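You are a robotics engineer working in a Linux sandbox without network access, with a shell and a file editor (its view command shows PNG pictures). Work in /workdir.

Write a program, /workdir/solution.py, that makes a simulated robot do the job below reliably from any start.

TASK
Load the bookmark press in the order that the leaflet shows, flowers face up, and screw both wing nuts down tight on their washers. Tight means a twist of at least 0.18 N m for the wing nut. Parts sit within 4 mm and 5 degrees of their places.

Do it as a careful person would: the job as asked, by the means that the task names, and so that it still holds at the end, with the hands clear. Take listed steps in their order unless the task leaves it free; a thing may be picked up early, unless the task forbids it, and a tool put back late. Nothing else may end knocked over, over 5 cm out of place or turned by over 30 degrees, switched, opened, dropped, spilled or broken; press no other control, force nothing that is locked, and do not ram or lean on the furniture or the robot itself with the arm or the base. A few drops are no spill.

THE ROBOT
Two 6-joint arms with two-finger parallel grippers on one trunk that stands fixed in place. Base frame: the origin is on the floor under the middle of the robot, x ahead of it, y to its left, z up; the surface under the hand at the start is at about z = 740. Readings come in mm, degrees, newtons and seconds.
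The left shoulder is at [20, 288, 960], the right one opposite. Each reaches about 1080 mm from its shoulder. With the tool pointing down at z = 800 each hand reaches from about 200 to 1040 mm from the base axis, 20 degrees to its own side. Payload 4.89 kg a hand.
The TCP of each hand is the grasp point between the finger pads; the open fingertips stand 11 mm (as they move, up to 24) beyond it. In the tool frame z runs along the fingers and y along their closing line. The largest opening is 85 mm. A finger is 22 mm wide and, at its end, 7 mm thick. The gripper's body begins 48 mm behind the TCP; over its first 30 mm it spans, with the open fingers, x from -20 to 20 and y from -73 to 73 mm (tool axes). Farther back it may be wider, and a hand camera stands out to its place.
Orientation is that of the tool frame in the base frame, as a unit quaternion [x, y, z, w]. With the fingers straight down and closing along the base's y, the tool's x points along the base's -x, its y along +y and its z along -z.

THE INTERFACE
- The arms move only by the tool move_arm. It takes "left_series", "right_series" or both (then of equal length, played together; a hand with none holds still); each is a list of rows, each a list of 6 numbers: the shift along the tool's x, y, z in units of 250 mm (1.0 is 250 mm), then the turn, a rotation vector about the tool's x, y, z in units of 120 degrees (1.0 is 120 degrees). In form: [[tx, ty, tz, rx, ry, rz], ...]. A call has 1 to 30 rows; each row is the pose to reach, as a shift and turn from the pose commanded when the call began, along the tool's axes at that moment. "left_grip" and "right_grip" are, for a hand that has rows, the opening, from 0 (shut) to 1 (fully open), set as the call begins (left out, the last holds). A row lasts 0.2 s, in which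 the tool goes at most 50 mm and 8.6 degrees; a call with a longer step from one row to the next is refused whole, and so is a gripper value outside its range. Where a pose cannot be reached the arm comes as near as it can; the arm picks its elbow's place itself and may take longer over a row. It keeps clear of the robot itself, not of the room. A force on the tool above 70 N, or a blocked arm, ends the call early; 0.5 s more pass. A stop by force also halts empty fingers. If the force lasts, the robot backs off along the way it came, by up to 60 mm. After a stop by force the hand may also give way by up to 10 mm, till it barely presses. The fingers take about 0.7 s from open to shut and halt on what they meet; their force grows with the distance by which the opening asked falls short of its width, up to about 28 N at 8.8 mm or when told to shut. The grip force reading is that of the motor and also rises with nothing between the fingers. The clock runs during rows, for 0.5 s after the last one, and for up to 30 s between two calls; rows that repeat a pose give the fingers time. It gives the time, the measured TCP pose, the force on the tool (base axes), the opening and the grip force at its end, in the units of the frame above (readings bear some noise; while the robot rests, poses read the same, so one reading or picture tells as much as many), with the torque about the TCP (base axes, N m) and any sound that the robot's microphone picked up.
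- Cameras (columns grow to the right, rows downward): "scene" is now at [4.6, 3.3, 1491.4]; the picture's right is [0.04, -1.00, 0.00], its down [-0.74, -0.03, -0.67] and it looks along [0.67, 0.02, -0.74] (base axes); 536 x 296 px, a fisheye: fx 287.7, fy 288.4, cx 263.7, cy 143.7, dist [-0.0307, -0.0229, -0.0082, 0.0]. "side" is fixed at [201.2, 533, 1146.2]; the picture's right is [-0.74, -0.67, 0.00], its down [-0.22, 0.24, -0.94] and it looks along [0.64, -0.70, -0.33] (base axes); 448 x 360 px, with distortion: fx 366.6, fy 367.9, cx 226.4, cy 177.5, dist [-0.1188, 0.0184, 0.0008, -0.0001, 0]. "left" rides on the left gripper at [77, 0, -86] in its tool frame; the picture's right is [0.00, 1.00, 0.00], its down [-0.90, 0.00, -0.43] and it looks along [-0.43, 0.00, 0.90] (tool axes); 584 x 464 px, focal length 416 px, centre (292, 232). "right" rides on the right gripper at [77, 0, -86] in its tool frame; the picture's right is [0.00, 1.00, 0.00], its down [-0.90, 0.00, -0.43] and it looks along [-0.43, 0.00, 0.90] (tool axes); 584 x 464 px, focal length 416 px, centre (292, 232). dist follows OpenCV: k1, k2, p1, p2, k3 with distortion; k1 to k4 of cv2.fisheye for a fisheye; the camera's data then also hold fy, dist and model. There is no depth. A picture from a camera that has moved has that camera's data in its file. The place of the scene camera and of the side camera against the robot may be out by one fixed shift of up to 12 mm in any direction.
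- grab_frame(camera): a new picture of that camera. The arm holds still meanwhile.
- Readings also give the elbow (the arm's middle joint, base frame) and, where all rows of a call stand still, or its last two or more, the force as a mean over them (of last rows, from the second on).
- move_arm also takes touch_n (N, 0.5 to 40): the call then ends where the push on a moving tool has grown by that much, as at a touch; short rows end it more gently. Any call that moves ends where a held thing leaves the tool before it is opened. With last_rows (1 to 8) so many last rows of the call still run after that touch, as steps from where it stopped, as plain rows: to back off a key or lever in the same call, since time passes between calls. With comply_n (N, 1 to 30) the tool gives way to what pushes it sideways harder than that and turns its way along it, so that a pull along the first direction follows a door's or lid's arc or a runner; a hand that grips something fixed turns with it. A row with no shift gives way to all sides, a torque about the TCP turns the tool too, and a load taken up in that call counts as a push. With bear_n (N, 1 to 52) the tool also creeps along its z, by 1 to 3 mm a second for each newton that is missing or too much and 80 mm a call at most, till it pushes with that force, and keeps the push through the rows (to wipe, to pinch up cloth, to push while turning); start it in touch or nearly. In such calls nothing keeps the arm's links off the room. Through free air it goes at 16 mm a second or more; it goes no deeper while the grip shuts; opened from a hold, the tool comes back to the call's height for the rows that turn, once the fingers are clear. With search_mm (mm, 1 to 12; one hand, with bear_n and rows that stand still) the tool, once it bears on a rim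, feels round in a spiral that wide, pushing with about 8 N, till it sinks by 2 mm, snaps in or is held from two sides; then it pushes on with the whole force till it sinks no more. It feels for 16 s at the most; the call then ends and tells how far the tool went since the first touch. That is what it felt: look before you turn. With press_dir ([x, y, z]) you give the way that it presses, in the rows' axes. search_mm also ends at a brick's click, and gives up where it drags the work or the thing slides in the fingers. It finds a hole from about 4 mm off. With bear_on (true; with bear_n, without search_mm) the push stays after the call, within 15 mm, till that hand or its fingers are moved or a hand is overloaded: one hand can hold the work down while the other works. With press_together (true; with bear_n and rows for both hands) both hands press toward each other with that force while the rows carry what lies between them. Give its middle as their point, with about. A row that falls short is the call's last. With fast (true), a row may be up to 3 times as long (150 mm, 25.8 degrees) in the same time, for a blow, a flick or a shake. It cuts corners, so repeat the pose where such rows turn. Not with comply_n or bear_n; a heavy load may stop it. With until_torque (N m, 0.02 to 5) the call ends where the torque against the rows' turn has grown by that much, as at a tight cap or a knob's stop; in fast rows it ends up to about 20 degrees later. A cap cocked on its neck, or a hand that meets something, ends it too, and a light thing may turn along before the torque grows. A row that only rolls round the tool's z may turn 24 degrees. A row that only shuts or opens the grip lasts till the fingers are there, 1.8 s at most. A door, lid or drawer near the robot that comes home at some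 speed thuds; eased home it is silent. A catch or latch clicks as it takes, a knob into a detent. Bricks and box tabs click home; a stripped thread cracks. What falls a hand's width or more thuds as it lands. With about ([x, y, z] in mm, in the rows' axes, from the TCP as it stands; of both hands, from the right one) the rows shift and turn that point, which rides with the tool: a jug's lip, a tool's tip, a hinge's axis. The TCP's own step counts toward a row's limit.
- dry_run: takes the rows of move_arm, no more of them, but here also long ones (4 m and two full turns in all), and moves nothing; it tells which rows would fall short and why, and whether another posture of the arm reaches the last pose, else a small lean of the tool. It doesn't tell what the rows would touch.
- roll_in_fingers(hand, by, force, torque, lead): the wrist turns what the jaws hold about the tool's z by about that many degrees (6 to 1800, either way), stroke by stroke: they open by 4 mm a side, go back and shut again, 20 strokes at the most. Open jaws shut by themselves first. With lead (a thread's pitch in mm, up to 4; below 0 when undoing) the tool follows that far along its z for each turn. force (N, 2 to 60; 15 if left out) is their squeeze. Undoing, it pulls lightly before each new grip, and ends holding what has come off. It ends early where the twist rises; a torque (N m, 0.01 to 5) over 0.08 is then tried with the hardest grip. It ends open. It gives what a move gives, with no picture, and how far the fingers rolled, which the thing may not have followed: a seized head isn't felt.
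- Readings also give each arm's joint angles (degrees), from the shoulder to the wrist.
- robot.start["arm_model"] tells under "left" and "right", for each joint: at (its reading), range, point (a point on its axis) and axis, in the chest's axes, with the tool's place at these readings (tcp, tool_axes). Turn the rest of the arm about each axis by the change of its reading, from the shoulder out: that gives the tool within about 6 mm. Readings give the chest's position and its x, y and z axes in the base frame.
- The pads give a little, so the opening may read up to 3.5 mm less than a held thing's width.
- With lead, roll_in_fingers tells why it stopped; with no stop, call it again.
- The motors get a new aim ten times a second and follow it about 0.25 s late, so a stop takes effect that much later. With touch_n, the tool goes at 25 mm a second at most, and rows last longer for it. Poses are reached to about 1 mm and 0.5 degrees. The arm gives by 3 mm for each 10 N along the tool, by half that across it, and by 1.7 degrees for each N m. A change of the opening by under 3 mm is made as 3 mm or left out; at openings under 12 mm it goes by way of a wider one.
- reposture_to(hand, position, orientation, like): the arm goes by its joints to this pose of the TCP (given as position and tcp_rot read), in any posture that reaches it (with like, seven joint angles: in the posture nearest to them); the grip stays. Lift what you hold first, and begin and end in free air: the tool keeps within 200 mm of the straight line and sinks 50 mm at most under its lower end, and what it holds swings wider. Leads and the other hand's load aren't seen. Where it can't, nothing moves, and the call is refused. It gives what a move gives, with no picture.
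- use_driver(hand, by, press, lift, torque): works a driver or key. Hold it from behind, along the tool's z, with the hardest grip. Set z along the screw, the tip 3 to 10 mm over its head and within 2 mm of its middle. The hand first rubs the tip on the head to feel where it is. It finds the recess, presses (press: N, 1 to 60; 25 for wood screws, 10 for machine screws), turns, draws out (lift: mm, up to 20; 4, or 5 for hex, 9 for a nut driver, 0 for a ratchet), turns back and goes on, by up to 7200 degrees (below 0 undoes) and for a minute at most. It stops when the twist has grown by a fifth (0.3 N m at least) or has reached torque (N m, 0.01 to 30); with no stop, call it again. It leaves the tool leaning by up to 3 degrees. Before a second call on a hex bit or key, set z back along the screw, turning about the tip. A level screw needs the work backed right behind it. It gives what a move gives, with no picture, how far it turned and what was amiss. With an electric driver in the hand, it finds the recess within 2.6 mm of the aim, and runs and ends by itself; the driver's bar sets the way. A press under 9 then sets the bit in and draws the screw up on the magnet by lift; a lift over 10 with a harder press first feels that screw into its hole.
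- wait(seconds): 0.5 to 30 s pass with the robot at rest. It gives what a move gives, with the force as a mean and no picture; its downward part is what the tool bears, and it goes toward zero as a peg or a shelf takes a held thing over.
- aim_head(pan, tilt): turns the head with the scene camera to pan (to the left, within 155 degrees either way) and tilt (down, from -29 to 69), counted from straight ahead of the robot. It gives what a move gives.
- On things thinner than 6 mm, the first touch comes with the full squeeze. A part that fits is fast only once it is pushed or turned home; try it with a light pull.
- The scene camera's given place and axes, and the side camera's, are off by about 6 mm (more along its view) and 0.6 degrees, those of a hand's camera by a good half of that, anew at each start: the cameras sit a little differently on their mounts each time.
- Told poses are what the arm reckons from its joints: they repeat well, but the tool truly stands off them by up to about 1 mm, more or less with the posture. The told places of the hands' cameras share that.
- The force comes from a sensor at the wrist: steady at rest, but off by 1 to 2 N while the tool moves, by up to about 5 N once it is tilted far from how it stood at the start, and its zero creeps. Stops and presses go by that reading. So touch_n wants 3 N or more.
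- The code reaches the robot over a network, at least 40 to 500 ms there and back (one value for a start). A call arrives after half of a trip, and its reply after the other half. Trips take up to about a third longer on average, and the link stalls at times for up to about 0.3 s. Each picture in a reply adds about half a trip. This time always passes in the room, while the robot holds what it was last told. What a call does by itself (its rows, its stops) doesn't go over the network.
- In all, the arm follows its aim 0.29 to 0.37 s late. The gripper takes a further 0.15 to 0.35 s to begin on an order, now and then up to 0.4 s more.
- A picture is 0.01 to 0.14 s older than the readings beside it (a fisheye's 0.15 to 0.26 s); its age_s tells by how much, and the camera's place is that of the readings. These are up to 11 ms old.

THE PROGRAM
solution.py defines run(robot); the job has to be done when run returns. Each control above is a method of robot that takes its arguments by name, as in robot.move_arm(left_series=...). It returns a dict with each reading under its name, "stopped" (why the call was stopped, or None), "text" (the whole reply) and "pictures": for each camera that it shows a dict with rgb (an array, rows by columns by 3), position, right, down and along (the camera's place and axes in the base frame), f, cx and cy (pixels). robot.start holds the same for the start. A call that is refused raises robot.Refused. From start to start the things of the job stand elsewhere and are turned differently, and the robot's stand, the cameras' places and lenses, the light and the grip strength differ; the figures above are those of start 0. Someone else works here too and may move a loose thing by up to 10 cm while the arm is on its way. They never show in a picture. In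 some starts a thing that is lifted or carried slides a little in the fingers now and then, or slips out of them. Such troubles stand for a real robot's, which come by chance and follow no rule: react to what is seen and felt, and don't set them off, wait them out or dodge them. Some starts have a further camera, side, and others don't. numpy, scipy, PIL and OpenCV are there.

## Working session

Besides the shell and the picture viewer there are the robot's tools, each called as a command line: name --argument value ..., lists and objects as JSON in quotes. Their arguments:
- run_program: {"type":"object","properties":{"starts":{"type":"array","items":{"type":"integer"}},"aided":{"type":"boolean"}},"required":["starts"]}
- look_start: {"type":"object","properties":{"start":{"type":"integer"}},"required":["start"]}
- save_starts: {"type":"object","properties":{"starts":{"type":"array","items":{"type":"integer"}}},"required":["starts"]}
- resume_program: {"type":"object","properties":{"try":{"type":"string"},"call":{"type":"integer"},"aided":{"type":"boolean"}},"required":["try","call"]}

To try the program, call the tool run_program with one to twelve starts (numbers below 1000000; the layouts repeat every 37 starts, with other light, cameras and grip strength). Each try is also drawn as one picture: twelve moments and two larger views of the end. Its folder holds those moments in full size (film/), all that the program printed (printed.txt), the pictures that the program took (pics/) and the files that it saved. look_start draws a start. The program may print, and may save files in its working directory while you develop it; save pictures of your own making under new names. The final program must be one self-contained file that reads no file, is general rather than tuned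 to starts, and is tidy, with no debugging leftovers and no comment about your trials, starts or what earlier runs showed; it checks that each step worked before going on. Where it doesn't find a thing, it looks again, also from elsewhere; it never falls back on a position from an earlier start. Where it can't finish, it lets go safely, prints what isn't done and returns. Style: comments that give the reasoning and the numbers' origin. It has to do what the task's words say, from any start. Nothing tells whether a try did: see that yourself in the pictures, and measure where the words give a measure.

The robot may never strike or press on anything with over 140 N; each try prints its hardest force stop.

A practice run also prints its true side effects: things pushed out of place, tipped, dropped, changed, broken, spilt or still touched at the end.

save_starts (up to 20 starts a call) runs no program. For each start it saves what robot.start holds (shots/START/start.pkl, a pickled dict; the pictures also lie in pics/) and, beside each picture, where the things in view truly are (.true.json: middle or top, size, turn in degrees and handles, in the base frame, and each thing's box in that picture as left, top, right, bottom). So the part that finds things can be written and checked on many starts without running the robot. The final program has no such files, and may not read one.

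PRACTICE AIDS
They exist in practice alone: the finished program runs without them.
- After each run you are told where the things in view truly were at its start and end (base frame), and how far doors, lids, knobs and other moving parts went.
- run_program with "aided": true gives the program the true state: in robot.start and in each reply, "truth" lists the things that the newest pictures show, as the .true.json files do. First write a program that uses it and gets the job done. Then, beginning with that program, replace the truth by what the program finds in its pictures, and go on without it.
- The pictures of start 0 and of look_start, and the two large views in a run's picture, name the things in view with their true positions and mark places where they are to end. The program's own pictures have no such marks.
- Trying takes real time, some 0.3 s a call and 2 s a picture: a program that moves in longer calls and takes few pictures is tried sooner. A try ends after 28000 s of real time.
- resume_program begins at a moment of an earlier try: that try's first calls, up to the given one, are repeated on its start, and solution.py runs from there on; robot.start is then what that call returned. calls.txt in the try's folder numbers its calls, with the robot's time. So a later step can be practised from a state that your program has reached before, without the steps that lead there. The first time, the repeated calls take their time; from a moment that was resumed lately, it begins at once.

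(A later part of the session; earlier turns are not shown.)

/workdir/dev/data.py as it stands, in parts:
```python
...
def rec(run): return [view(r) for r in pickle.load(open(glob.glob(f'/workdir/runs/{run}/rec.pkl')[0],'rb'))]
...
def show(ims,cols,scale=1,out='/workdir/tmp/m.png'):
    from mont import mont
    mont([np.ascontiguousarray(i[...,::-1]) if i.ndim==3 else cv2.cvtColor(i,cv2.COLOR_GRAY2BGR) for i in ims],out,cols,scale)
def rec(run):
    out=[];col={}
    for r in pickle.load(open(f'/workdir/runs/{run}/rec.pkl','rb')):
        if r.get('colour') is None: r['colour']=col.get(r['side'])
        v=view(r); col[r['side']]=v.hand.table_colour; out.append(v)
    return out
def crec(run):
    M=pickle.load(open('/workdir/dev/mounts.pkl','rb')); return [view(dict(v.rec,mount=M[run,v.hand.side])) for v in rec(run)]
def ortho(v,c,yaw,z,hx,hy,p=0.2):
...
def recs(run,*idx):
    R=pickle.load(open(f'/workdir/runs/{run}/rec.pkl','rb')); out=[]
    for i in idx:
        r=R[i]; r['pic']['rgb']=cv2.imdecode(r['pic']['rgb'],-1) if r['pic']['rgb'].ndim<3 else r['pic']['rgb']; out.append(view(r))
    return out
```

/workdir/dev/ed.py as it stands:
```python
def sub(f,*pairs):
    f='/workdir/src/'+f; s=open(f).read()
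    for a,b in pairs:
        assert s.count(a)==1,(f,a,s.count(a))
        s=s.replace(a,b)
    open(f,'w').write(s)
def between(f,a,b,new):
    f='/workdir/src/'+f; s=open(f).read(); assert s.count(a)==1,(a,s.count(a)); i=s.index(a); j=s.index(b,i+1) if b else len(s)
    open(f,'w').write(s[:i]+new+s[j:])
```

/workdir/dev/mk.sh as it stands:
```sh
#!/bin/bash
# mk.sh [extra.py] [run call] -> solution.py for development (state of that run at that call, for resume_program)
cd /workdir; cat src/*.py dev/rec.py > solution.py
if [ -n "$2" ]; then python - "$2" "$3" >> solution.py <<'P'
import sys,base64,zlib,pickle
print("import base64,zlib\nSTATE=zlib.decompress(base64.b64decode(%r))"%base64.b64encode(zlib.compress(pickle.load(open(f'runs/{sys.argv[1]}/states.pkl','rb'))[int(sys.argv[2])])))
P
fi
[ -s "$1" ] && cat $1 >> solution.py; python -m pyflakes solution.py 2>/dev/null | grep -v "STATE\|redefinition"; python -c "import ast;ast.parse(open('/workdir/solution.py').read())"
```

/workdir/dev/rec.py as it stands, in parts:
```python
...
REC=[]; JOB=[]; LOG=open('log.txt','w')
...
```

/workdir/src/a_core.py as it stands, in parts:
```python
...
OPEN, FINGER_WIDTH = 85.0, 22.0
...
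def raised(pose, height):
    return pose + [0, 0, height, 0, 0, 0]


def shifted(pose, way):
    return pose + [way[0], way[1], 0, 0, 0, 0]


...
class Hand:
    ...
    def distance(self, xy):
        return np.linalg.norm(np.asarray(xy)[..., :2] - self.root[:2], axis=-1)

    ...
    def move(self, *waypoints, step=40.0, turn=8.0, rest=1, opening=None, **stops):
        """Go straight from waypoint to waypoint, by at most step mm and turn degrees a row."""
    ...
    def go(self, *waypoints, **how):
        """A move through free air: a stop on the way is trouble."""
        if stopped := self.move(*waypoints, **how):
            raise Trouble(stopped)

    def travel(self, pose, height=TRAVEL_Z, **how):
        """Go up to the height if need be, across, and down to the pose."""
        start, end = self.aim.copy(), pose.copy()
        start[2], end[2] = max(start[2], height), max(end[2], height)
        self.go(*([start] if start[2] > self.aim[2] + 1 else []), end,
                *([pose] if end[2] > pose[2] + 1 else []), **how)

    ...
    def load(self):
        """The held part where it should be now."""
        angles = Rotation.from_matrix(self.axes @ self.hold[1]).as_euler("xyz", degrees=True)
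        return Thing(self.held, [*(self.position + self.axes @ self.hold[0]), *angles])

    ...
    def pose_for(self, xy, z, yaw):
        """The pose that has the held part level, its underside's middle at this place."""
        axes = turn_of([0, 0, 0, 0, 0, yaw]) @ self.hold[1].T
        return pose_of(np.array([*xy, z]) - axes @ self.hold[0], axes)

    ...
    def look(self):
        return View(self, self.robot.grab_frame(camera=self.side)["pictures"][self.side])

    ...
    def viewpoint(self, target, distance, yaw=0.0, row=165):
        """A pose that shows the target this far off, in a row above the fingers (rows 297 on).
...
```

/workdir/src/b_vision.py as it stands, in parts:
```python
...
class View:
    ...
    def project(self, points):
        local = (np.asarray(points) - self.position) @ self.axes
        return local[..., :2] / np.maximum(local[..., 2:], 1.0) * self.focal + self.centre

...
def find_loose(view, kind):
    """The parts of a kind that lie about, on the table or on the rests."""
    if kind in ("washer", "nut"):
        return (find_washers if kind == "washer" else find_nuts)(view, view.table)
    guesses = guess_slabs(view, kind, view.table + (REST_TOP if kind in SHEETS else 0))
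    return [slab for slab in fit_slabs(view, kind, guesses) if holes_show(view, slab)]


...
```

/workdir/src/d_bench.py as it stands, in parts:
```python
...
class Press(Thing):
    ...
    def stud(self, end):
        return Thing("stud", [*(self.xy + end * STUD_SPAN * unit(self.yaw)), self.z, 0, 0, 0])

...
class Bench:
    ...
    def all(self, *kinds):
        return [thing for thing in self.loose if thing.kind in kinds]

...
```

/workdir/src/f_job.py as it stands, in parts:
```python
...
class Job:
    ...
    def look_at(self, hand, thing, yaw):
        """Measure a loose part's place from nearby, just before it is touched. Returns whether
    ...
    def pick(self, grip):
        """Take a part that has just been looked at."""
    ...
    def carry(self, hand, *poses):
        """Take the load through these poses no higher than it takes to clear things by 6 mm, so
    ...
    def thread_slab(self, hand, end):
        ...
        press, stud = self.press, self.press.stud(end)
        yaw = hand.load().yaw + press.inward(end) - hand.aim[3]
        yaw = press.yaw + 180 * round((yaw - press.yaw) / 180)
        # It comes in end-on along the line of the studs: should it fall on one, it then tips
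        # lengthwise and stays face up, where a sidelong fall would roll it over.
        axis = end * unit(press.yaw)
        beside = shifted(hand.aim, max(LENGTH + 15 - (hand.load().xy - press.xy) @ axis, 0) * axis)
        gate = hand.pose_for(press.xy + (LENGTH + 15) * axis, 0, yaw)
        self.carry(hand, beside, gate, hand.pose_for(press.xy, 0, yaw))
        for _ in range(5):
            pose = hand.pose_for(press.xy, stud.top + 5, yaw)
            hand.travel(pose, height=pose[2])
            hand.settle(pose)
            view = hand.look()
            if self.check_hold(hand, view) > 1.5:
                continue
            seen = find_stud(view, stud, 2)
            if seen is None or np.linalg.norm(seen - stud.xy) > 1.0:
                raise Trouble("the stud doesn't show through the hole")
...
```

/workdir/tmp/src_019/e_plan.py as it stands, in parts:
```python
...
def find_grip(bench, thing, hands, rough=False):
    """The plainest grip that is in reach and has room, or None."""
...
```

```bash
cd /workdir; cat > /tmp/e.py <<'E'
import sys; sys.path.insert(0,'/workdir/dev')
from ed import *
sub('f_job.py',('''        self.carry(hand, beside, gate, hand.pose_for(press.xy, 0, yaw))
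        for _ in range(5):
''','''        self.carry(hand, beside, gate)
        hand.go(raised(hand.aim, stud.top + 15 - hand.load().z), rest=0)
        for _ in range(5):
'''))
E
python /tmp/e.py; cat > dev/x2.py <<'E'
def _run(robot):
    job=Job(robot); hand=job.hands[1]
    for kind,heights in (('washer',(90,90)),('nut',(9,9,27,27,50,90,90))):
        things=sorted(job.bench.all(kind),key=lambda t:hand.distance(t.xy))[:(1 if kind=='washer' else 2)]
        for h in heights:
            if not things: break
            t=things[0]
            g=find_grip(job.bench,t,[hand])
            job.look_at(hand,t,g.yaw); job.pick(g)
            xy=np.array([900.,-60-60*len(things)*(kind=='nut')+60*(kind=='washer')])
            job.carry(hand,hand.pose_for(xy+[-25,0],0,hand.load().yaw)); hand.go(raised(hand.aim,hand.table+h-hand.load().z))
            hand.move(shifted(hand.aim,[60,0]),step=25,opening=50); hand.held=None
            hand.travel(hand.viewpoint(np.array([*xy,hand.table]),250,0),rest=2,opening=OPEN); v=hand.look()
            tr=[(x['centre'],x.get('yaw'),x.get('size')) for x in REC[-1]['truth'] if kind in x['name']]
            f=[s for s in find_loose(v,kind) if all(o.distance(s.xy)>0 for o in job.bench.all(kind))]
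            print(kind,h,xy,tr,[s.place for s in f])
            if f: things[0]=f[0]; job.bench.loose.append(f[0])
            else:
                things.pop(0)
                near=min(tr,key=lambda x:np.linalg.norm(np.array(x[0][:2])-xy))[0]
                for yaw in (0,70,-70):
                    hand.travel(hand.viewpoint(np.array(near,float),170,yaw,150),rest=2); hand.look()
E
dev/mk.sh dev/x2.py 016_start0 394
```

```text
(no output)
```

resume_program --try "016_start0" --call 394 --aided true

```text
start 0: the program ran to its end; ended at 1078 s after 141 calls; force stops 0; side effects: none; picture: runs/020_start0/film.png
truly, at the start (base frame, mm): press base middle [827.0, -82.0, 781.0], turned -63.0 degrees; white blotter middle [847.0, 157.0, 751.0], turned -92.0 degrees; cover card middle [931.0, 152.0, 751.0], turned -94.0 degrees; pink blotter middle [739.0, -324.0, 751.0], turned -95.0 degrees; cover card middle [824.0, -330.0, 751.0], turned -93.0 degrees; blue blotter middle [909.0, -336.0, 751.0], turned -93.0 degrees; cover card middle [994.0, -342.0, 751.0], turned -95.0 degrees; green blotter middle [677.0, 167.0, 751.0], turned -94.0 degrees; cover card middle [762.0, 162.0, 751.0], turned -92.0 degrees; top board middle [958.0, -62.0, 747.0], turned -91.0 degrees; thick washer middle [677.0, 44.0, 743.0], turned 7.0 degrees; thick washer middle [649.0, -171.0, 743.0], turned 60.0 degrees; wing nut middle [695.0, -102.0, 749.0], turned -49.0 degrees; wing nut middle [933.0, -206.0, 749.0], turned 165.0 degrees; batten rest middle [809.0, 159.0, 744.0], turned -93.0 degrees; viola seed tin middle [758.0, -550.0, 748.0], turned -82.0 degrees
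truly, at the end (base frame, mm): press base middle [768.0, -80.0, 781.0], turned -90.0 degrees; white blotter middle [768.0, -80.0, 758.0], turned -90.0 degrees; cover card middle [767.0, -79.0, 777.0], turned -90.0 degrees; pink blotter middle [768.0, -80.0, 766.0], turned -90.0 degrees; cover card middle [768.0, -80.0, 770.0], turned -90.0 degrees; blue blotter middle [768.0, -80.0, 773.0], turned -90.0 degrees; cover card middle [768.0, -80.0, 785.0], turned -90.0 degrees; green blotter middle [769.0, -79.0, 781.0], turned -90.0 degrees; cover card middle [767.0, -80.0, 762.0], turned -90.0 degrees; top board middle [768.0, -80.0, 794.0], turned -90.0 degrees; thick washer middle [677.0, 44.0, 743.0], turned 7.0 degrees; thick washer middle [871.0, -6.0, 743.0], turned -8.0 degrees; wing nut middle [875.0, -198.0, 748.0], turned -111.0 degrees; wing nut middle [936.0, -205.0, 749.0], turned 155.0 degrees; batten rest middle [871.0, -333.0, 744.0], turned -94.0 degrees; leaflet middle [1126.0, -13.0, 873.0], turned -85.0 degrees
truly, parts that move: green mailer left inner wall turns from 90 (shut) to 0 (open) degrees: 0 at the start, 0 to 0 on the way, 0 at the end
washer 90 [900.   0.] [([677.0, 44.0, 743.0], 7.0, [22.0, 22.0, 6.0]), ([871.0, -9.0, 743.0], 17.0, [22.0, 22.0, 6.0])] [array([871.41,  -9.93, 740.9 ,   0.  ,   0.  ,   0.  ])]
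washer 90 [900.   0.] [([677.0, 44.0, 743.0], 7.0, [22.0, 22.0, 6.0]), ([871.0, -6.0, 743.0], -8.0, [22.0, 22.0, 6.0])] [array([870.94,  -5.88, 740.9 ,   0.  ,   0.  ,   0.  ])]
nut 9 [ 900. -180.] [([885.0, -180.0, 749.0], -47.0, [37.0, 16.0, 18.0]), ([935.0, -206.0, 749.0], 157.0, [37.0, 16.0, 18.0])] [array([ 885.38, -180.46,  740.9 ,    0.  ,    0.  ,  -46.55])]
nut 9 [ 900. -180.] [([893.0, -180.0, 749.0], -24.0, [37.0, 16.0, 18.0]), ([936.0, -205.0, 749.0], 155.0, [37.0, 16.0, 18.0])] [array([ 893.57, -180.6 ,  740.9 ,    0.  ,    0.  ,  -23.9 ])]
nut 27 [ 900. -180.] [([895.0, -173.0, 749.0], -30.0, [37.0, 16.0, 18.0]), ([936.0, -205.0, 749.0], 155.0, [37.0, 16.0, 18.0])] [array([ 895.78, -173.69,  740.9 ,    0.  ,    0.  ,  -30.26])]
nut 27 [ 900. -180.] [([899.0, -180.0, 749.0], -30.0, [37.0, 16.0, 18.0]), ([936.0, -205.0, 749.0], 155.0, [37.0, 16.0, 18.0])] [array([ 899.43, -180.86,  740.9 ,    0.  ,    0.  ,  -30.02])]
nut 50 [ 900. -180.] [([894.0, -179.0, 749.0], -31.0, [37.0, 16.0, 18.0]), ([936.0, -205.0, 749.0], 155.0, [37.0, 16.0, 18.0])] [array([ 894.58, -179.55,  740.9 ,    0.  ,    0.  ,  -30.77])]
nut 90 [ 900. -180.] [([902.0, -181.0, 749.0], -36.0, [37.0, 16.0, 18.0]), ([936.0, -205.0, 749.0], 155.0, [37.0, 16.0, 18.0])] [array([ 902.5 , -181.39,  740.9 ,    0.  ,    0.  ,  -36.83])]
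nut 90 [ 900. -180.] [([875.0, -198.0, 748.0], -111.0, [37.0, 16.0, 18.0]), ([936.0, -205.0, 749.0], 155.0, [37.0, 16.0, 18.0])] []
end board {1: [], -1: []}
```

```bash
cd /workdir/dev; python - <<'E'
from data import *
R=pickle.load(open('/workdir/runs/020_start0/rec.pkl','rb')); n=len(R)
ims=[]
for v in recs('020_start0',*range(n-4,n)):
    c=v.project([875,-198,748.]).astype(int); x0,y0=c-60
    ims.append(cv2.resize(v.rgb[y0:y0+120,x0:x0+120],None,fx=3,fy=3,interpolation=cv2.INTER_CUBIC))
show(ims,4)
print([t for t in R[-1]['truth'] if 'nut' in t['name']])
E
```

```text
[{'name': 'wing nut', 'centre': [875.0, -198.0, 748.0], 'size': [37.0, 16.0, 18.0], 'yaw': -111.0, 'tilt': 90, 'foot_top_z': [740.0, 756.0]}, {'name': 'wing nut', 'centre': [936.0, -205.0, 749.0], 'size': [37.0, 16.0, 18.0], 'yaw': 155.0, 'tilt': 0, 'foot_top_z': [740.0, 758.0]}]
```

View /workdir/tmp/m.png

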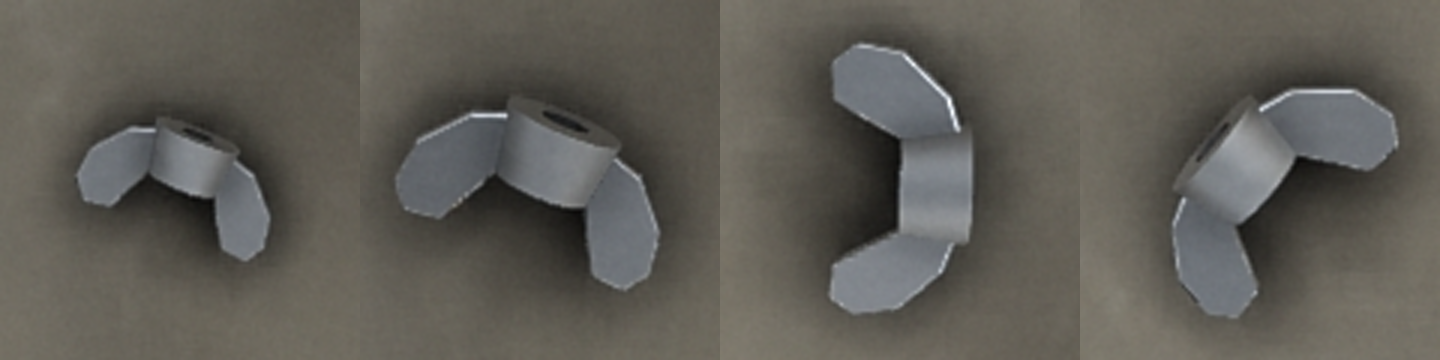

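```bash
cd /workdir; ls; ls src dev; wc -l src/*.py; cat dev/mk.sh; cat src/a_core.py
```

```text
dev
pics
runs
shots
solution.py
src
start0
tmp
dev:
cal0.py
data.py
e1.py
e2.py
e3.py
ed.py
lay.py
lib0.py
mk.sh
mont.py
mounts.pkl
reach.py
rec.py
t1.py
t10.py
t11.py
t12.py
t13.py
t14.py
t2.py
t3.py
t4.py
t5.py
t6.py
t7.py
t8.py
t9.py
tab.py
tr.py
truth.py
x1.py
x2.py

src:
a_core.py
b_vision.py
c_calibrate.py
c_leaflet.py
d_bench.py
e_plan.py
f_job.py
g_run.py
  301 src/a_core.py
  523 src/b_vision.py
   42 src/c_calibrate.py
   46 src/c_leaflet.py
  134 src/d_bench.py
  144 src/e_plan.py
  516 src/f_job.py
   22 src/g_run.py
 1728 total
#!/bin/bash
# mk.sh [extra.py] [run call] -> solution.py for development (state of that run at that call, for resume_program)
cd /workdir; cat src/*.py dev/rec.py > solution.py
if [ -n "$2" ]; then python - "$2" "$3" >> solution.py <<'P'
import sys,base64,zlib,pickle
print("import base64,zlib\nSTATE=zlib.decompress(base64.b64decode(%r))"%base64.b64encode(zlib.compress(pickle.load(open(f'runs/{sys.argv[1]}/states.pkl','rb'))[int(sys.argv[2])])))
P
fi
[ -s "$1" ] && cat $1 >> solution.py; python -m pyflakes solution.py 2>/dev/null | grep -v "STATE\|redefinition"; python -c "import ast;ast.parse(open('/workdir/solution.py').read())"
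"""Load a bookmark press as its leaflet shows and screw the wing nuts tight.

Lengths are in mm and angles in degrees, in the base frame unless said otherwise.
"""
import functools
import itertools

import cv2
import numpy as np
from scipy import ndimage
from scipy.optimize import least_squares
from scipy.spatial.transform import Rotation

# ---------------------------------------------------------------------------------------------
# The kit. Heights count from the table top.
# ---------------------------------------------------------------------------------------------
TABLE = 740.0                    # as the task gives it; a fingertip's touch refines it per hand
LENGTH, WIDTH = 176.0, 54.0      # base, blotters, cards and top board share one outline
STUD_SPAN = 73.0                 # studs and holes lie this far to either side of the middle
STUD_TOP = 81.0
HOLE_RADIUS = 4.2
REST_TOP, REST_BAR_TOP = 9.0, 7.0    # battens that carry the sheets, and their cross bars
BLOTTERS = ("white", "pink", "blue", "green")
SHEETS = BLOTTERS + ("card",)
SMALL = ("washer", "nut")
SIZE = {**{kind: (LENGTH, WIDTH, 3.9) for kind in SHEETS},
        "board": (LENGTH, WIDTH, 14.0), "base": (LENGTH, WIDTH, 16.0),
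        "washer": (22.0, 22.0, 6.0), "nut": (37.0, 16.0, 18.0), "stud": (6.0, 6.0, STUD_TOP),
        "rest": (108.0, 85.0, REST_TOP)}    # the stretch of a rest that belongs to one sheet
GRIP_WIDTH = {**{kind: WIDTH for kind in SIZE}, "washer": 22.0, "nut": 15.5}    # a nut by its hub

# ---------------------------------------------------------------------------------------------
# The robot. Link lengths are those of arm_model, the camera's mount that of the task's text.
# ---------------------------------------------------------------------------------------------
UPPER_ARM, FOREARM, SIDE_OFFSET, WRIST_LINK, TOOL_LENGTH = 425.0, 392.0, 134.0, 100.0, 242.0
OPEN, FINGER_WIDTH = 85.0, 22.0
DOWN = np.diag([-1.0, 1.0, -1.0])    # tool axes with the fingers down and the camera nearest
CAMERA_AT = np.array([76.8, 0.0, -86.3])
CAMERA_AXES = Rotation.from_euler("ZYX", [90, 0, -25.46], degrees=True).as_matrix()
TRAVEL_Z = TABLE + STUD_TOP + 50     # fingertips (24 below the TCP) clear the studs by 26


def debug(*what):
    print(*what)


class Trouble(Exception):
    """A step went wrong in a way that a fresh look and another go may mend."""


def unit(angle):
    """Level unit vector at this heading."""
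    return np.array([np.cos(np.radians(angle)), np.sin(np.radians(angle))])


def heading(vector):
    return np.degrees(np.arctan2(vector[1], vector[0]))


def half_turn(angle):
    """The angle brought into -90..90: every part of the kit looks the same after half a turn."""
    return (angle + 90.0) % 180.0 - 90.0


def tip_length(opening):
    """How far the fingertips stand beyond the TCP; measured by touching the table."""
    return float(np.interp(opening, [0, 10, 22, 40, 54, 66, 85],
                           [23.8, 24.2, 24.1, 22.4, 20.0, 17.4, 10.6]))


@functools.cache
def skin(opening):
    """Points on the gripper and its camera, in tool axes. The task's text gives the fingers' and
    the body's measures; the links between them and the camera's case are estimates."""
    half, tip = opening / 2, tip_length(opening)
    # Cross sections from the tips back: z, half the width in x, inner and outer y.
    sections = np.array([[tip, 11, half, half + 7], [tip - 33, 11, half, half + 8],
                         [tip - 49, 14, half, half + 31], [-48, 20, 0, half + 31],
                         [-70, 20, 0, max(62, half + 31)], [-90, 38, 0, 66], [-150, 45, 0, 45]])
    points = [(x, y, z) for x in np.linspace(50, 100, 11) for y in np.linspace(-22, 22, 9)
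              for z in (-74, -95)]
    for z in np.arange(tip, -150, -5.0):
        wide, inner, outer = (np.interp(-z, -sections[:, 0], sections[:, k]) for k in (1, 2, 3))
        points += [(x, side * y, z) for x in np.linspace(-wide, wide, 7)
                   for y in np.linspace(inner, outer, 8) for side in (1, -1)]
    return np.array(points)


# A pose is [x, y, z, yaw, lean_x, lean_y]: the tool is turned by yaw about the vertical, and then
# leant so that the fingers point toward (lean_x, lean_y) by that many degrees. Blending such
# poses never winds the last joint the wrong way round.
def make_pose(xy, z, yaw=0.0, lean=(0.0, 0.0)):
    return np.array([xy[0], xy[1], z, yaw, lean[0], lean[1]], float)


def raised(pose, height):
    return pose + [0, 0, height, 0, 0, 0]


def shifted(pose, way):
    return pose + [way[0], way[1], 0, 0, 0, 0]


def axes_of(pose):
    lean = Rotation.from_rotvec([pose[5], -pose[4], 0.0], degrees=True)
    return (lean * Rotation.from_euler("z", pose[3], degrees=True)).as_matrix() @ DOWN


def pose_of(position, axes):
    z = axes[:, 2]
    lean = z[:2] / max(np.hypot(z[0], z[1]), 1e-9) * np.degrees(np.arccos(min(1.0, -z[2])))
    upright = Rotation.from_rotvec([-lean[1], lean[0], 0.0], degrees=True).as_matrix() @ axes
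    return np.array([*position, heading(-upright[:, 0]), *lean])


class Hand:
    """One arm: what it reads, what it was last told, and how it is moved."""

    def __init__(self, robot, side):
        self.robot, self.side = robot, side
        chest = np.array(robot.start["chest position"], float)
        self.root = chest + robot.start["arm_model"][side]["point"][0]
        self.table = TABLE               # the table's height in this arm's own reckoning
        self.mount_error = np.zeros(6)   # of the camera, in its own axes (mm, degrees)
        self.table_colour = None
        self.calibrated = False
        self.held, self.hold = None, None    # the part in the fingers, and its pose in tool axes
        self.parked = False
        self.read(robot.start)
        self.aim = self.pose.copy()
        # How far from its root the upright tool reaches at any working height.
        self.span = self.drawn_in(make_pose(self.root[:2] + [950, 0], TRAVEL_Z))[0] - self.root[0]

    def read(self, reply):
        self.position = np.array(reply[self.side + "_position"], float)
        self.axes = Rotation.from_quat(reply[self.side + "_tcp_rot"]).as_matrix()
        self.pose = pose_of(self.position, self.axes)
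        self.gap = reply[self.side + "_finger_gap"]
        self.force = np.array(reply.get(self.side + "_mean force", reply[self.side + "_ft_force"]))
        self.torque = np.array(reply[self.side + "_torque"], float)

    # -- reach ----------------------------------------------------------------------------------
    def spare_reach(self, pose):
        """How much farther the arm could stretch at this pose; below 0 it is out of reach."""
        tool = axes_of(pose)[:, 2]
        wrist = pose[:3] - TOOL_LENGTH * tool - self.root
        inward = -np.sign(self.root[1])
        plane = heading(wrist) - inward * np.degrees(np.arcsin(SIDE_OFFSET / np.hypot(*wrist[:2])))
        ahead, across = np.append(unit(plane), 0.0), np.append(unit(plane + 90), 0.0)
        link = np.cross(tool, across)
        wrist = wrist - WRIST_LINK * link / np.linalg.norm(link)
        # With the elbow bent by less than 15 degrees the arm follows its aim poorly.
        longest = (UPPER_ARM + FOREARM) * np.cos(np.radians(15 / 2))
        return longest - np.hypot(wrist @ ahead, wrist[2])

    def reaches(self, pose):
        return self.spare_reach(raised(pose, 25)) >= 0

    def distance(self, xy):
        return np.linalg.norm(np.asarray(xy)[..., :2] - self.root[:2], axis=-1)

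    def outward(self, xy):
        """Level direction from this arm's root to a place."""
        return unit(heading(np.asarray(xy[:2]) - self.root[:2]))

    def drawn_in(self, pose):
        """The pose, drawn toward the arm's root as far as it takes to reach it."""
        pose = pose.copy()
        while (spare := self.spare_reach(pose)) < -0.5:
            pose[:2] += spare * self.outward(pose)
        return pose

    # -- motion ---------------------------------------------------------------------------------
    def _call(self, poses, opening=None, **stops):
        """One move_arm call through these poses. Returns why it was stopped, or None."""
        axes, rows = axes_of(self.aim), []
        for pose in poses:
            turn = Rotation.from_matrix(axes.T @ axes_of(pose)).as_rotvec(degrees=True)
            if turn[2] * (pose[3] - self.aim[3]) > 120 ** 2:    # past half a turn: keep its sense
                turn *= 1 - 360 / np.linalg.norm(turn)
            rows.append([*(axes.T @ (pose[:3] - self.aim[:3]) / 250), *(turn / 120)])
        call = {self.side + "_series": np.array(rows).tolist(), **stops}
        if opening is not None:
            call[self.side + "_grip"] = float(np.clip(opening / OPEN, 0, 1))
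        reply = self.robot.move_arm(**call)
        self.read(reply)
        self.parked = False
        # The joints stick and slip by about 0.6 mm, so the pose that was ordered is the better
        # guess of the next call's origin, unless the call was cut short or fell short.
        miss = self.pose - poses[-1]
        if reply["stopped"] or np.abs(miss[:3]).max() > 4 or np.abs(miss[3:]).max() > 1.5:
            self.aim = self.pose.copy()
        else:
            self.aim = poses[-1] + 0.25 * miss
        return reply["stopped"]

    def move(self, *waypoints, step=40.0, turn=8.0, rest=1, opening=None, **stops):
        """Go straight from waypoint to waypoint, by at most step mm and turn degrees a row."""
        poses, last = [], self.aim
        for pose in waypoints:
            way = pose - last
            count = max(np.linalg.norm(way[:3]) / step,
                        (abs(way[3]) + np.linalg.norm(way[4:])) / turn, 1)
            poses += [self.drawn_in(last + way * share)
                      for share in np.linspace(0, 1, int(np.ceil(count)) + 1)[1:]]
            poses.append(poses[-1])    # or the arm cuts the corner
            last = pose
        poses += [poses[-1]] * rest
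        for first in range(0, len(poses), 30):
            if stopped := self._call(poses[first:first + 30], opening, **stops):
                return stopped
        return None

    def go(self, *waypoints, **how):
        """A move through free air: a stop on the way is trouble."""
        if stopped := self.move(*waypoints, **how):
            raise Trouble(stopped)

    def travel(self, pose, height=TRAVEL_Z, **how):
        """Go up to the height if need be, across, and down to the pose."""
        start, end = self.aim.copy(), pose.copy()
        start[2], end[2] = max(start[2], height), max(end[2], height)
        self.go(*([start] if start[2] > self.aim[2] + 1 else []), end,
                *([pose] if end[2] > pose[2] + 1 else []), **how)

    def settle(self, pose, within=0.3):
        """Go to a pose nearby, and make up for what the sticking joints leave undone."""
        order = pose.copy()
        for _ in range(5):
            self.go(order, step=10, rest=2)
            miss = pose - self.pose
            # A turn of 0.2 degrees moves a sheet's holes by a quarter of a millimetre.
            if np.linalg.norm(miss[:2]) < within and abs(miss[3]) < 0.7 * within:
                break
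            order += 0.7 * miss

    def feel(self, pose, step=2.0, force=3.5):
        """Creep to a pose. Returns whether something was touched on the way."""
        return self.move(pose, step=step, touch_n=force) is not None

    def grip(self, opening, at=None):
        """Open or shut the fingers and wait for them: 0.7 s of travel after 0.75 s of delay."""
        self._call([self.aim if at is None else at] * 6, opening)
        return self.gap

    def roll(self, angle, step, **stops):
        """Turn about the tool's own axis, clockwise from above. Returns whether it was stopped."""
        shares = np.linspace(0, 1, int(np.ceil(abs(angle) / step)) + 1)[1:]
        poses = [self.aim - [0, 0, 0, angle * share, 0, 0] for share in shares]
        return self._call(poses + poses[-1:], **stops) is not None

    def park(self):
        """Out of the other arm's way, above everything on the table."""
        if not self.parked:
            xy = self.root[:2] + [480, -np.sign(self.root[1]) * 60] + [0, -130]
            self.travel(make_pose(xy, TABLE + 280), rest=0)
            self.parked = True

    # -- what it holds --------------------------------------------------------------------------
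    def take(self, thing):
        """Note that this part is in the fingers, just where it is now."""
        self.held = thing.kind
        self.hold = self.axes.T @ (thing.place[:3] - self.position), self.axes.T @ turn_of(thing.place)

    def load(self):
        """The held part where it should be now."""
        angles = Rotation.from_matrix(self.axes @ self.hold[1]).as_euler("xyz", degrees=True)
        return Thing(self.held, [*(self.position + self.axes @ self.hold[0]), *angles])

    def bulk(self):
        """Points on the hand and on the underside of its load, in tool axes."""
        half = np.array(SIZE[self.held][:2]) / 2
        load = at_height(grid(-half, half + 1, min(half) / 3).reshape(-1, 2), 0)
        return np.vstack([skin(round(self.gap)), self.hold[0] + load @ self.hold[1].T])

    def pose_for(self, xy, z, yaw):
        """The pose that has the held part level, its underside's middle at this place."""
        axes = turn_of([0, 0, 0, 0, 0, yaw]) @ self.hold[1].T
        return pose_of(np.array([*xy, z]) - axes @ self.hold[0], axes)

    # -- the camera -----------------------------------------------------------------------------
    def look(self):
        return View(self, self.robot.grab_frame(camera=self.side)["pictures"][self.side])

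    def camera_over(self, xy, z, yaw):
        """The upright pose at height z that has the camera straight above a place."""
        pose = make_pose(xy, z, yaw)
        pose[:2] -= (axes_of(pose) @ (CAMERA_AT + CAMERA_AXES @ self.mount_error[:3]))[:2]
        return pose

    def viewpoint(self, target, distance, yaw=0.0, row=165):
        """A pose that shows the target this far off, in a row above the fingers (rows 297 on).
        The tool leans outward only as far as the reach demands."""
        ray = CAMERA_AXES @ [0, (row - 232) / 416, 1]
        in_tool = CAMERA_AT + distance * ray / np.linalg.norm(ray)
        for lean in range(0, 41, 4):
            pose = make_pose((0, 0), 0, yaw, lean * self.outward(target))
            pose[:3] = target - axes_of(pose) @ in_tool
            if self.spare_reach(pose) >= 0:
                break
        return self.drawn_in(pose)
```

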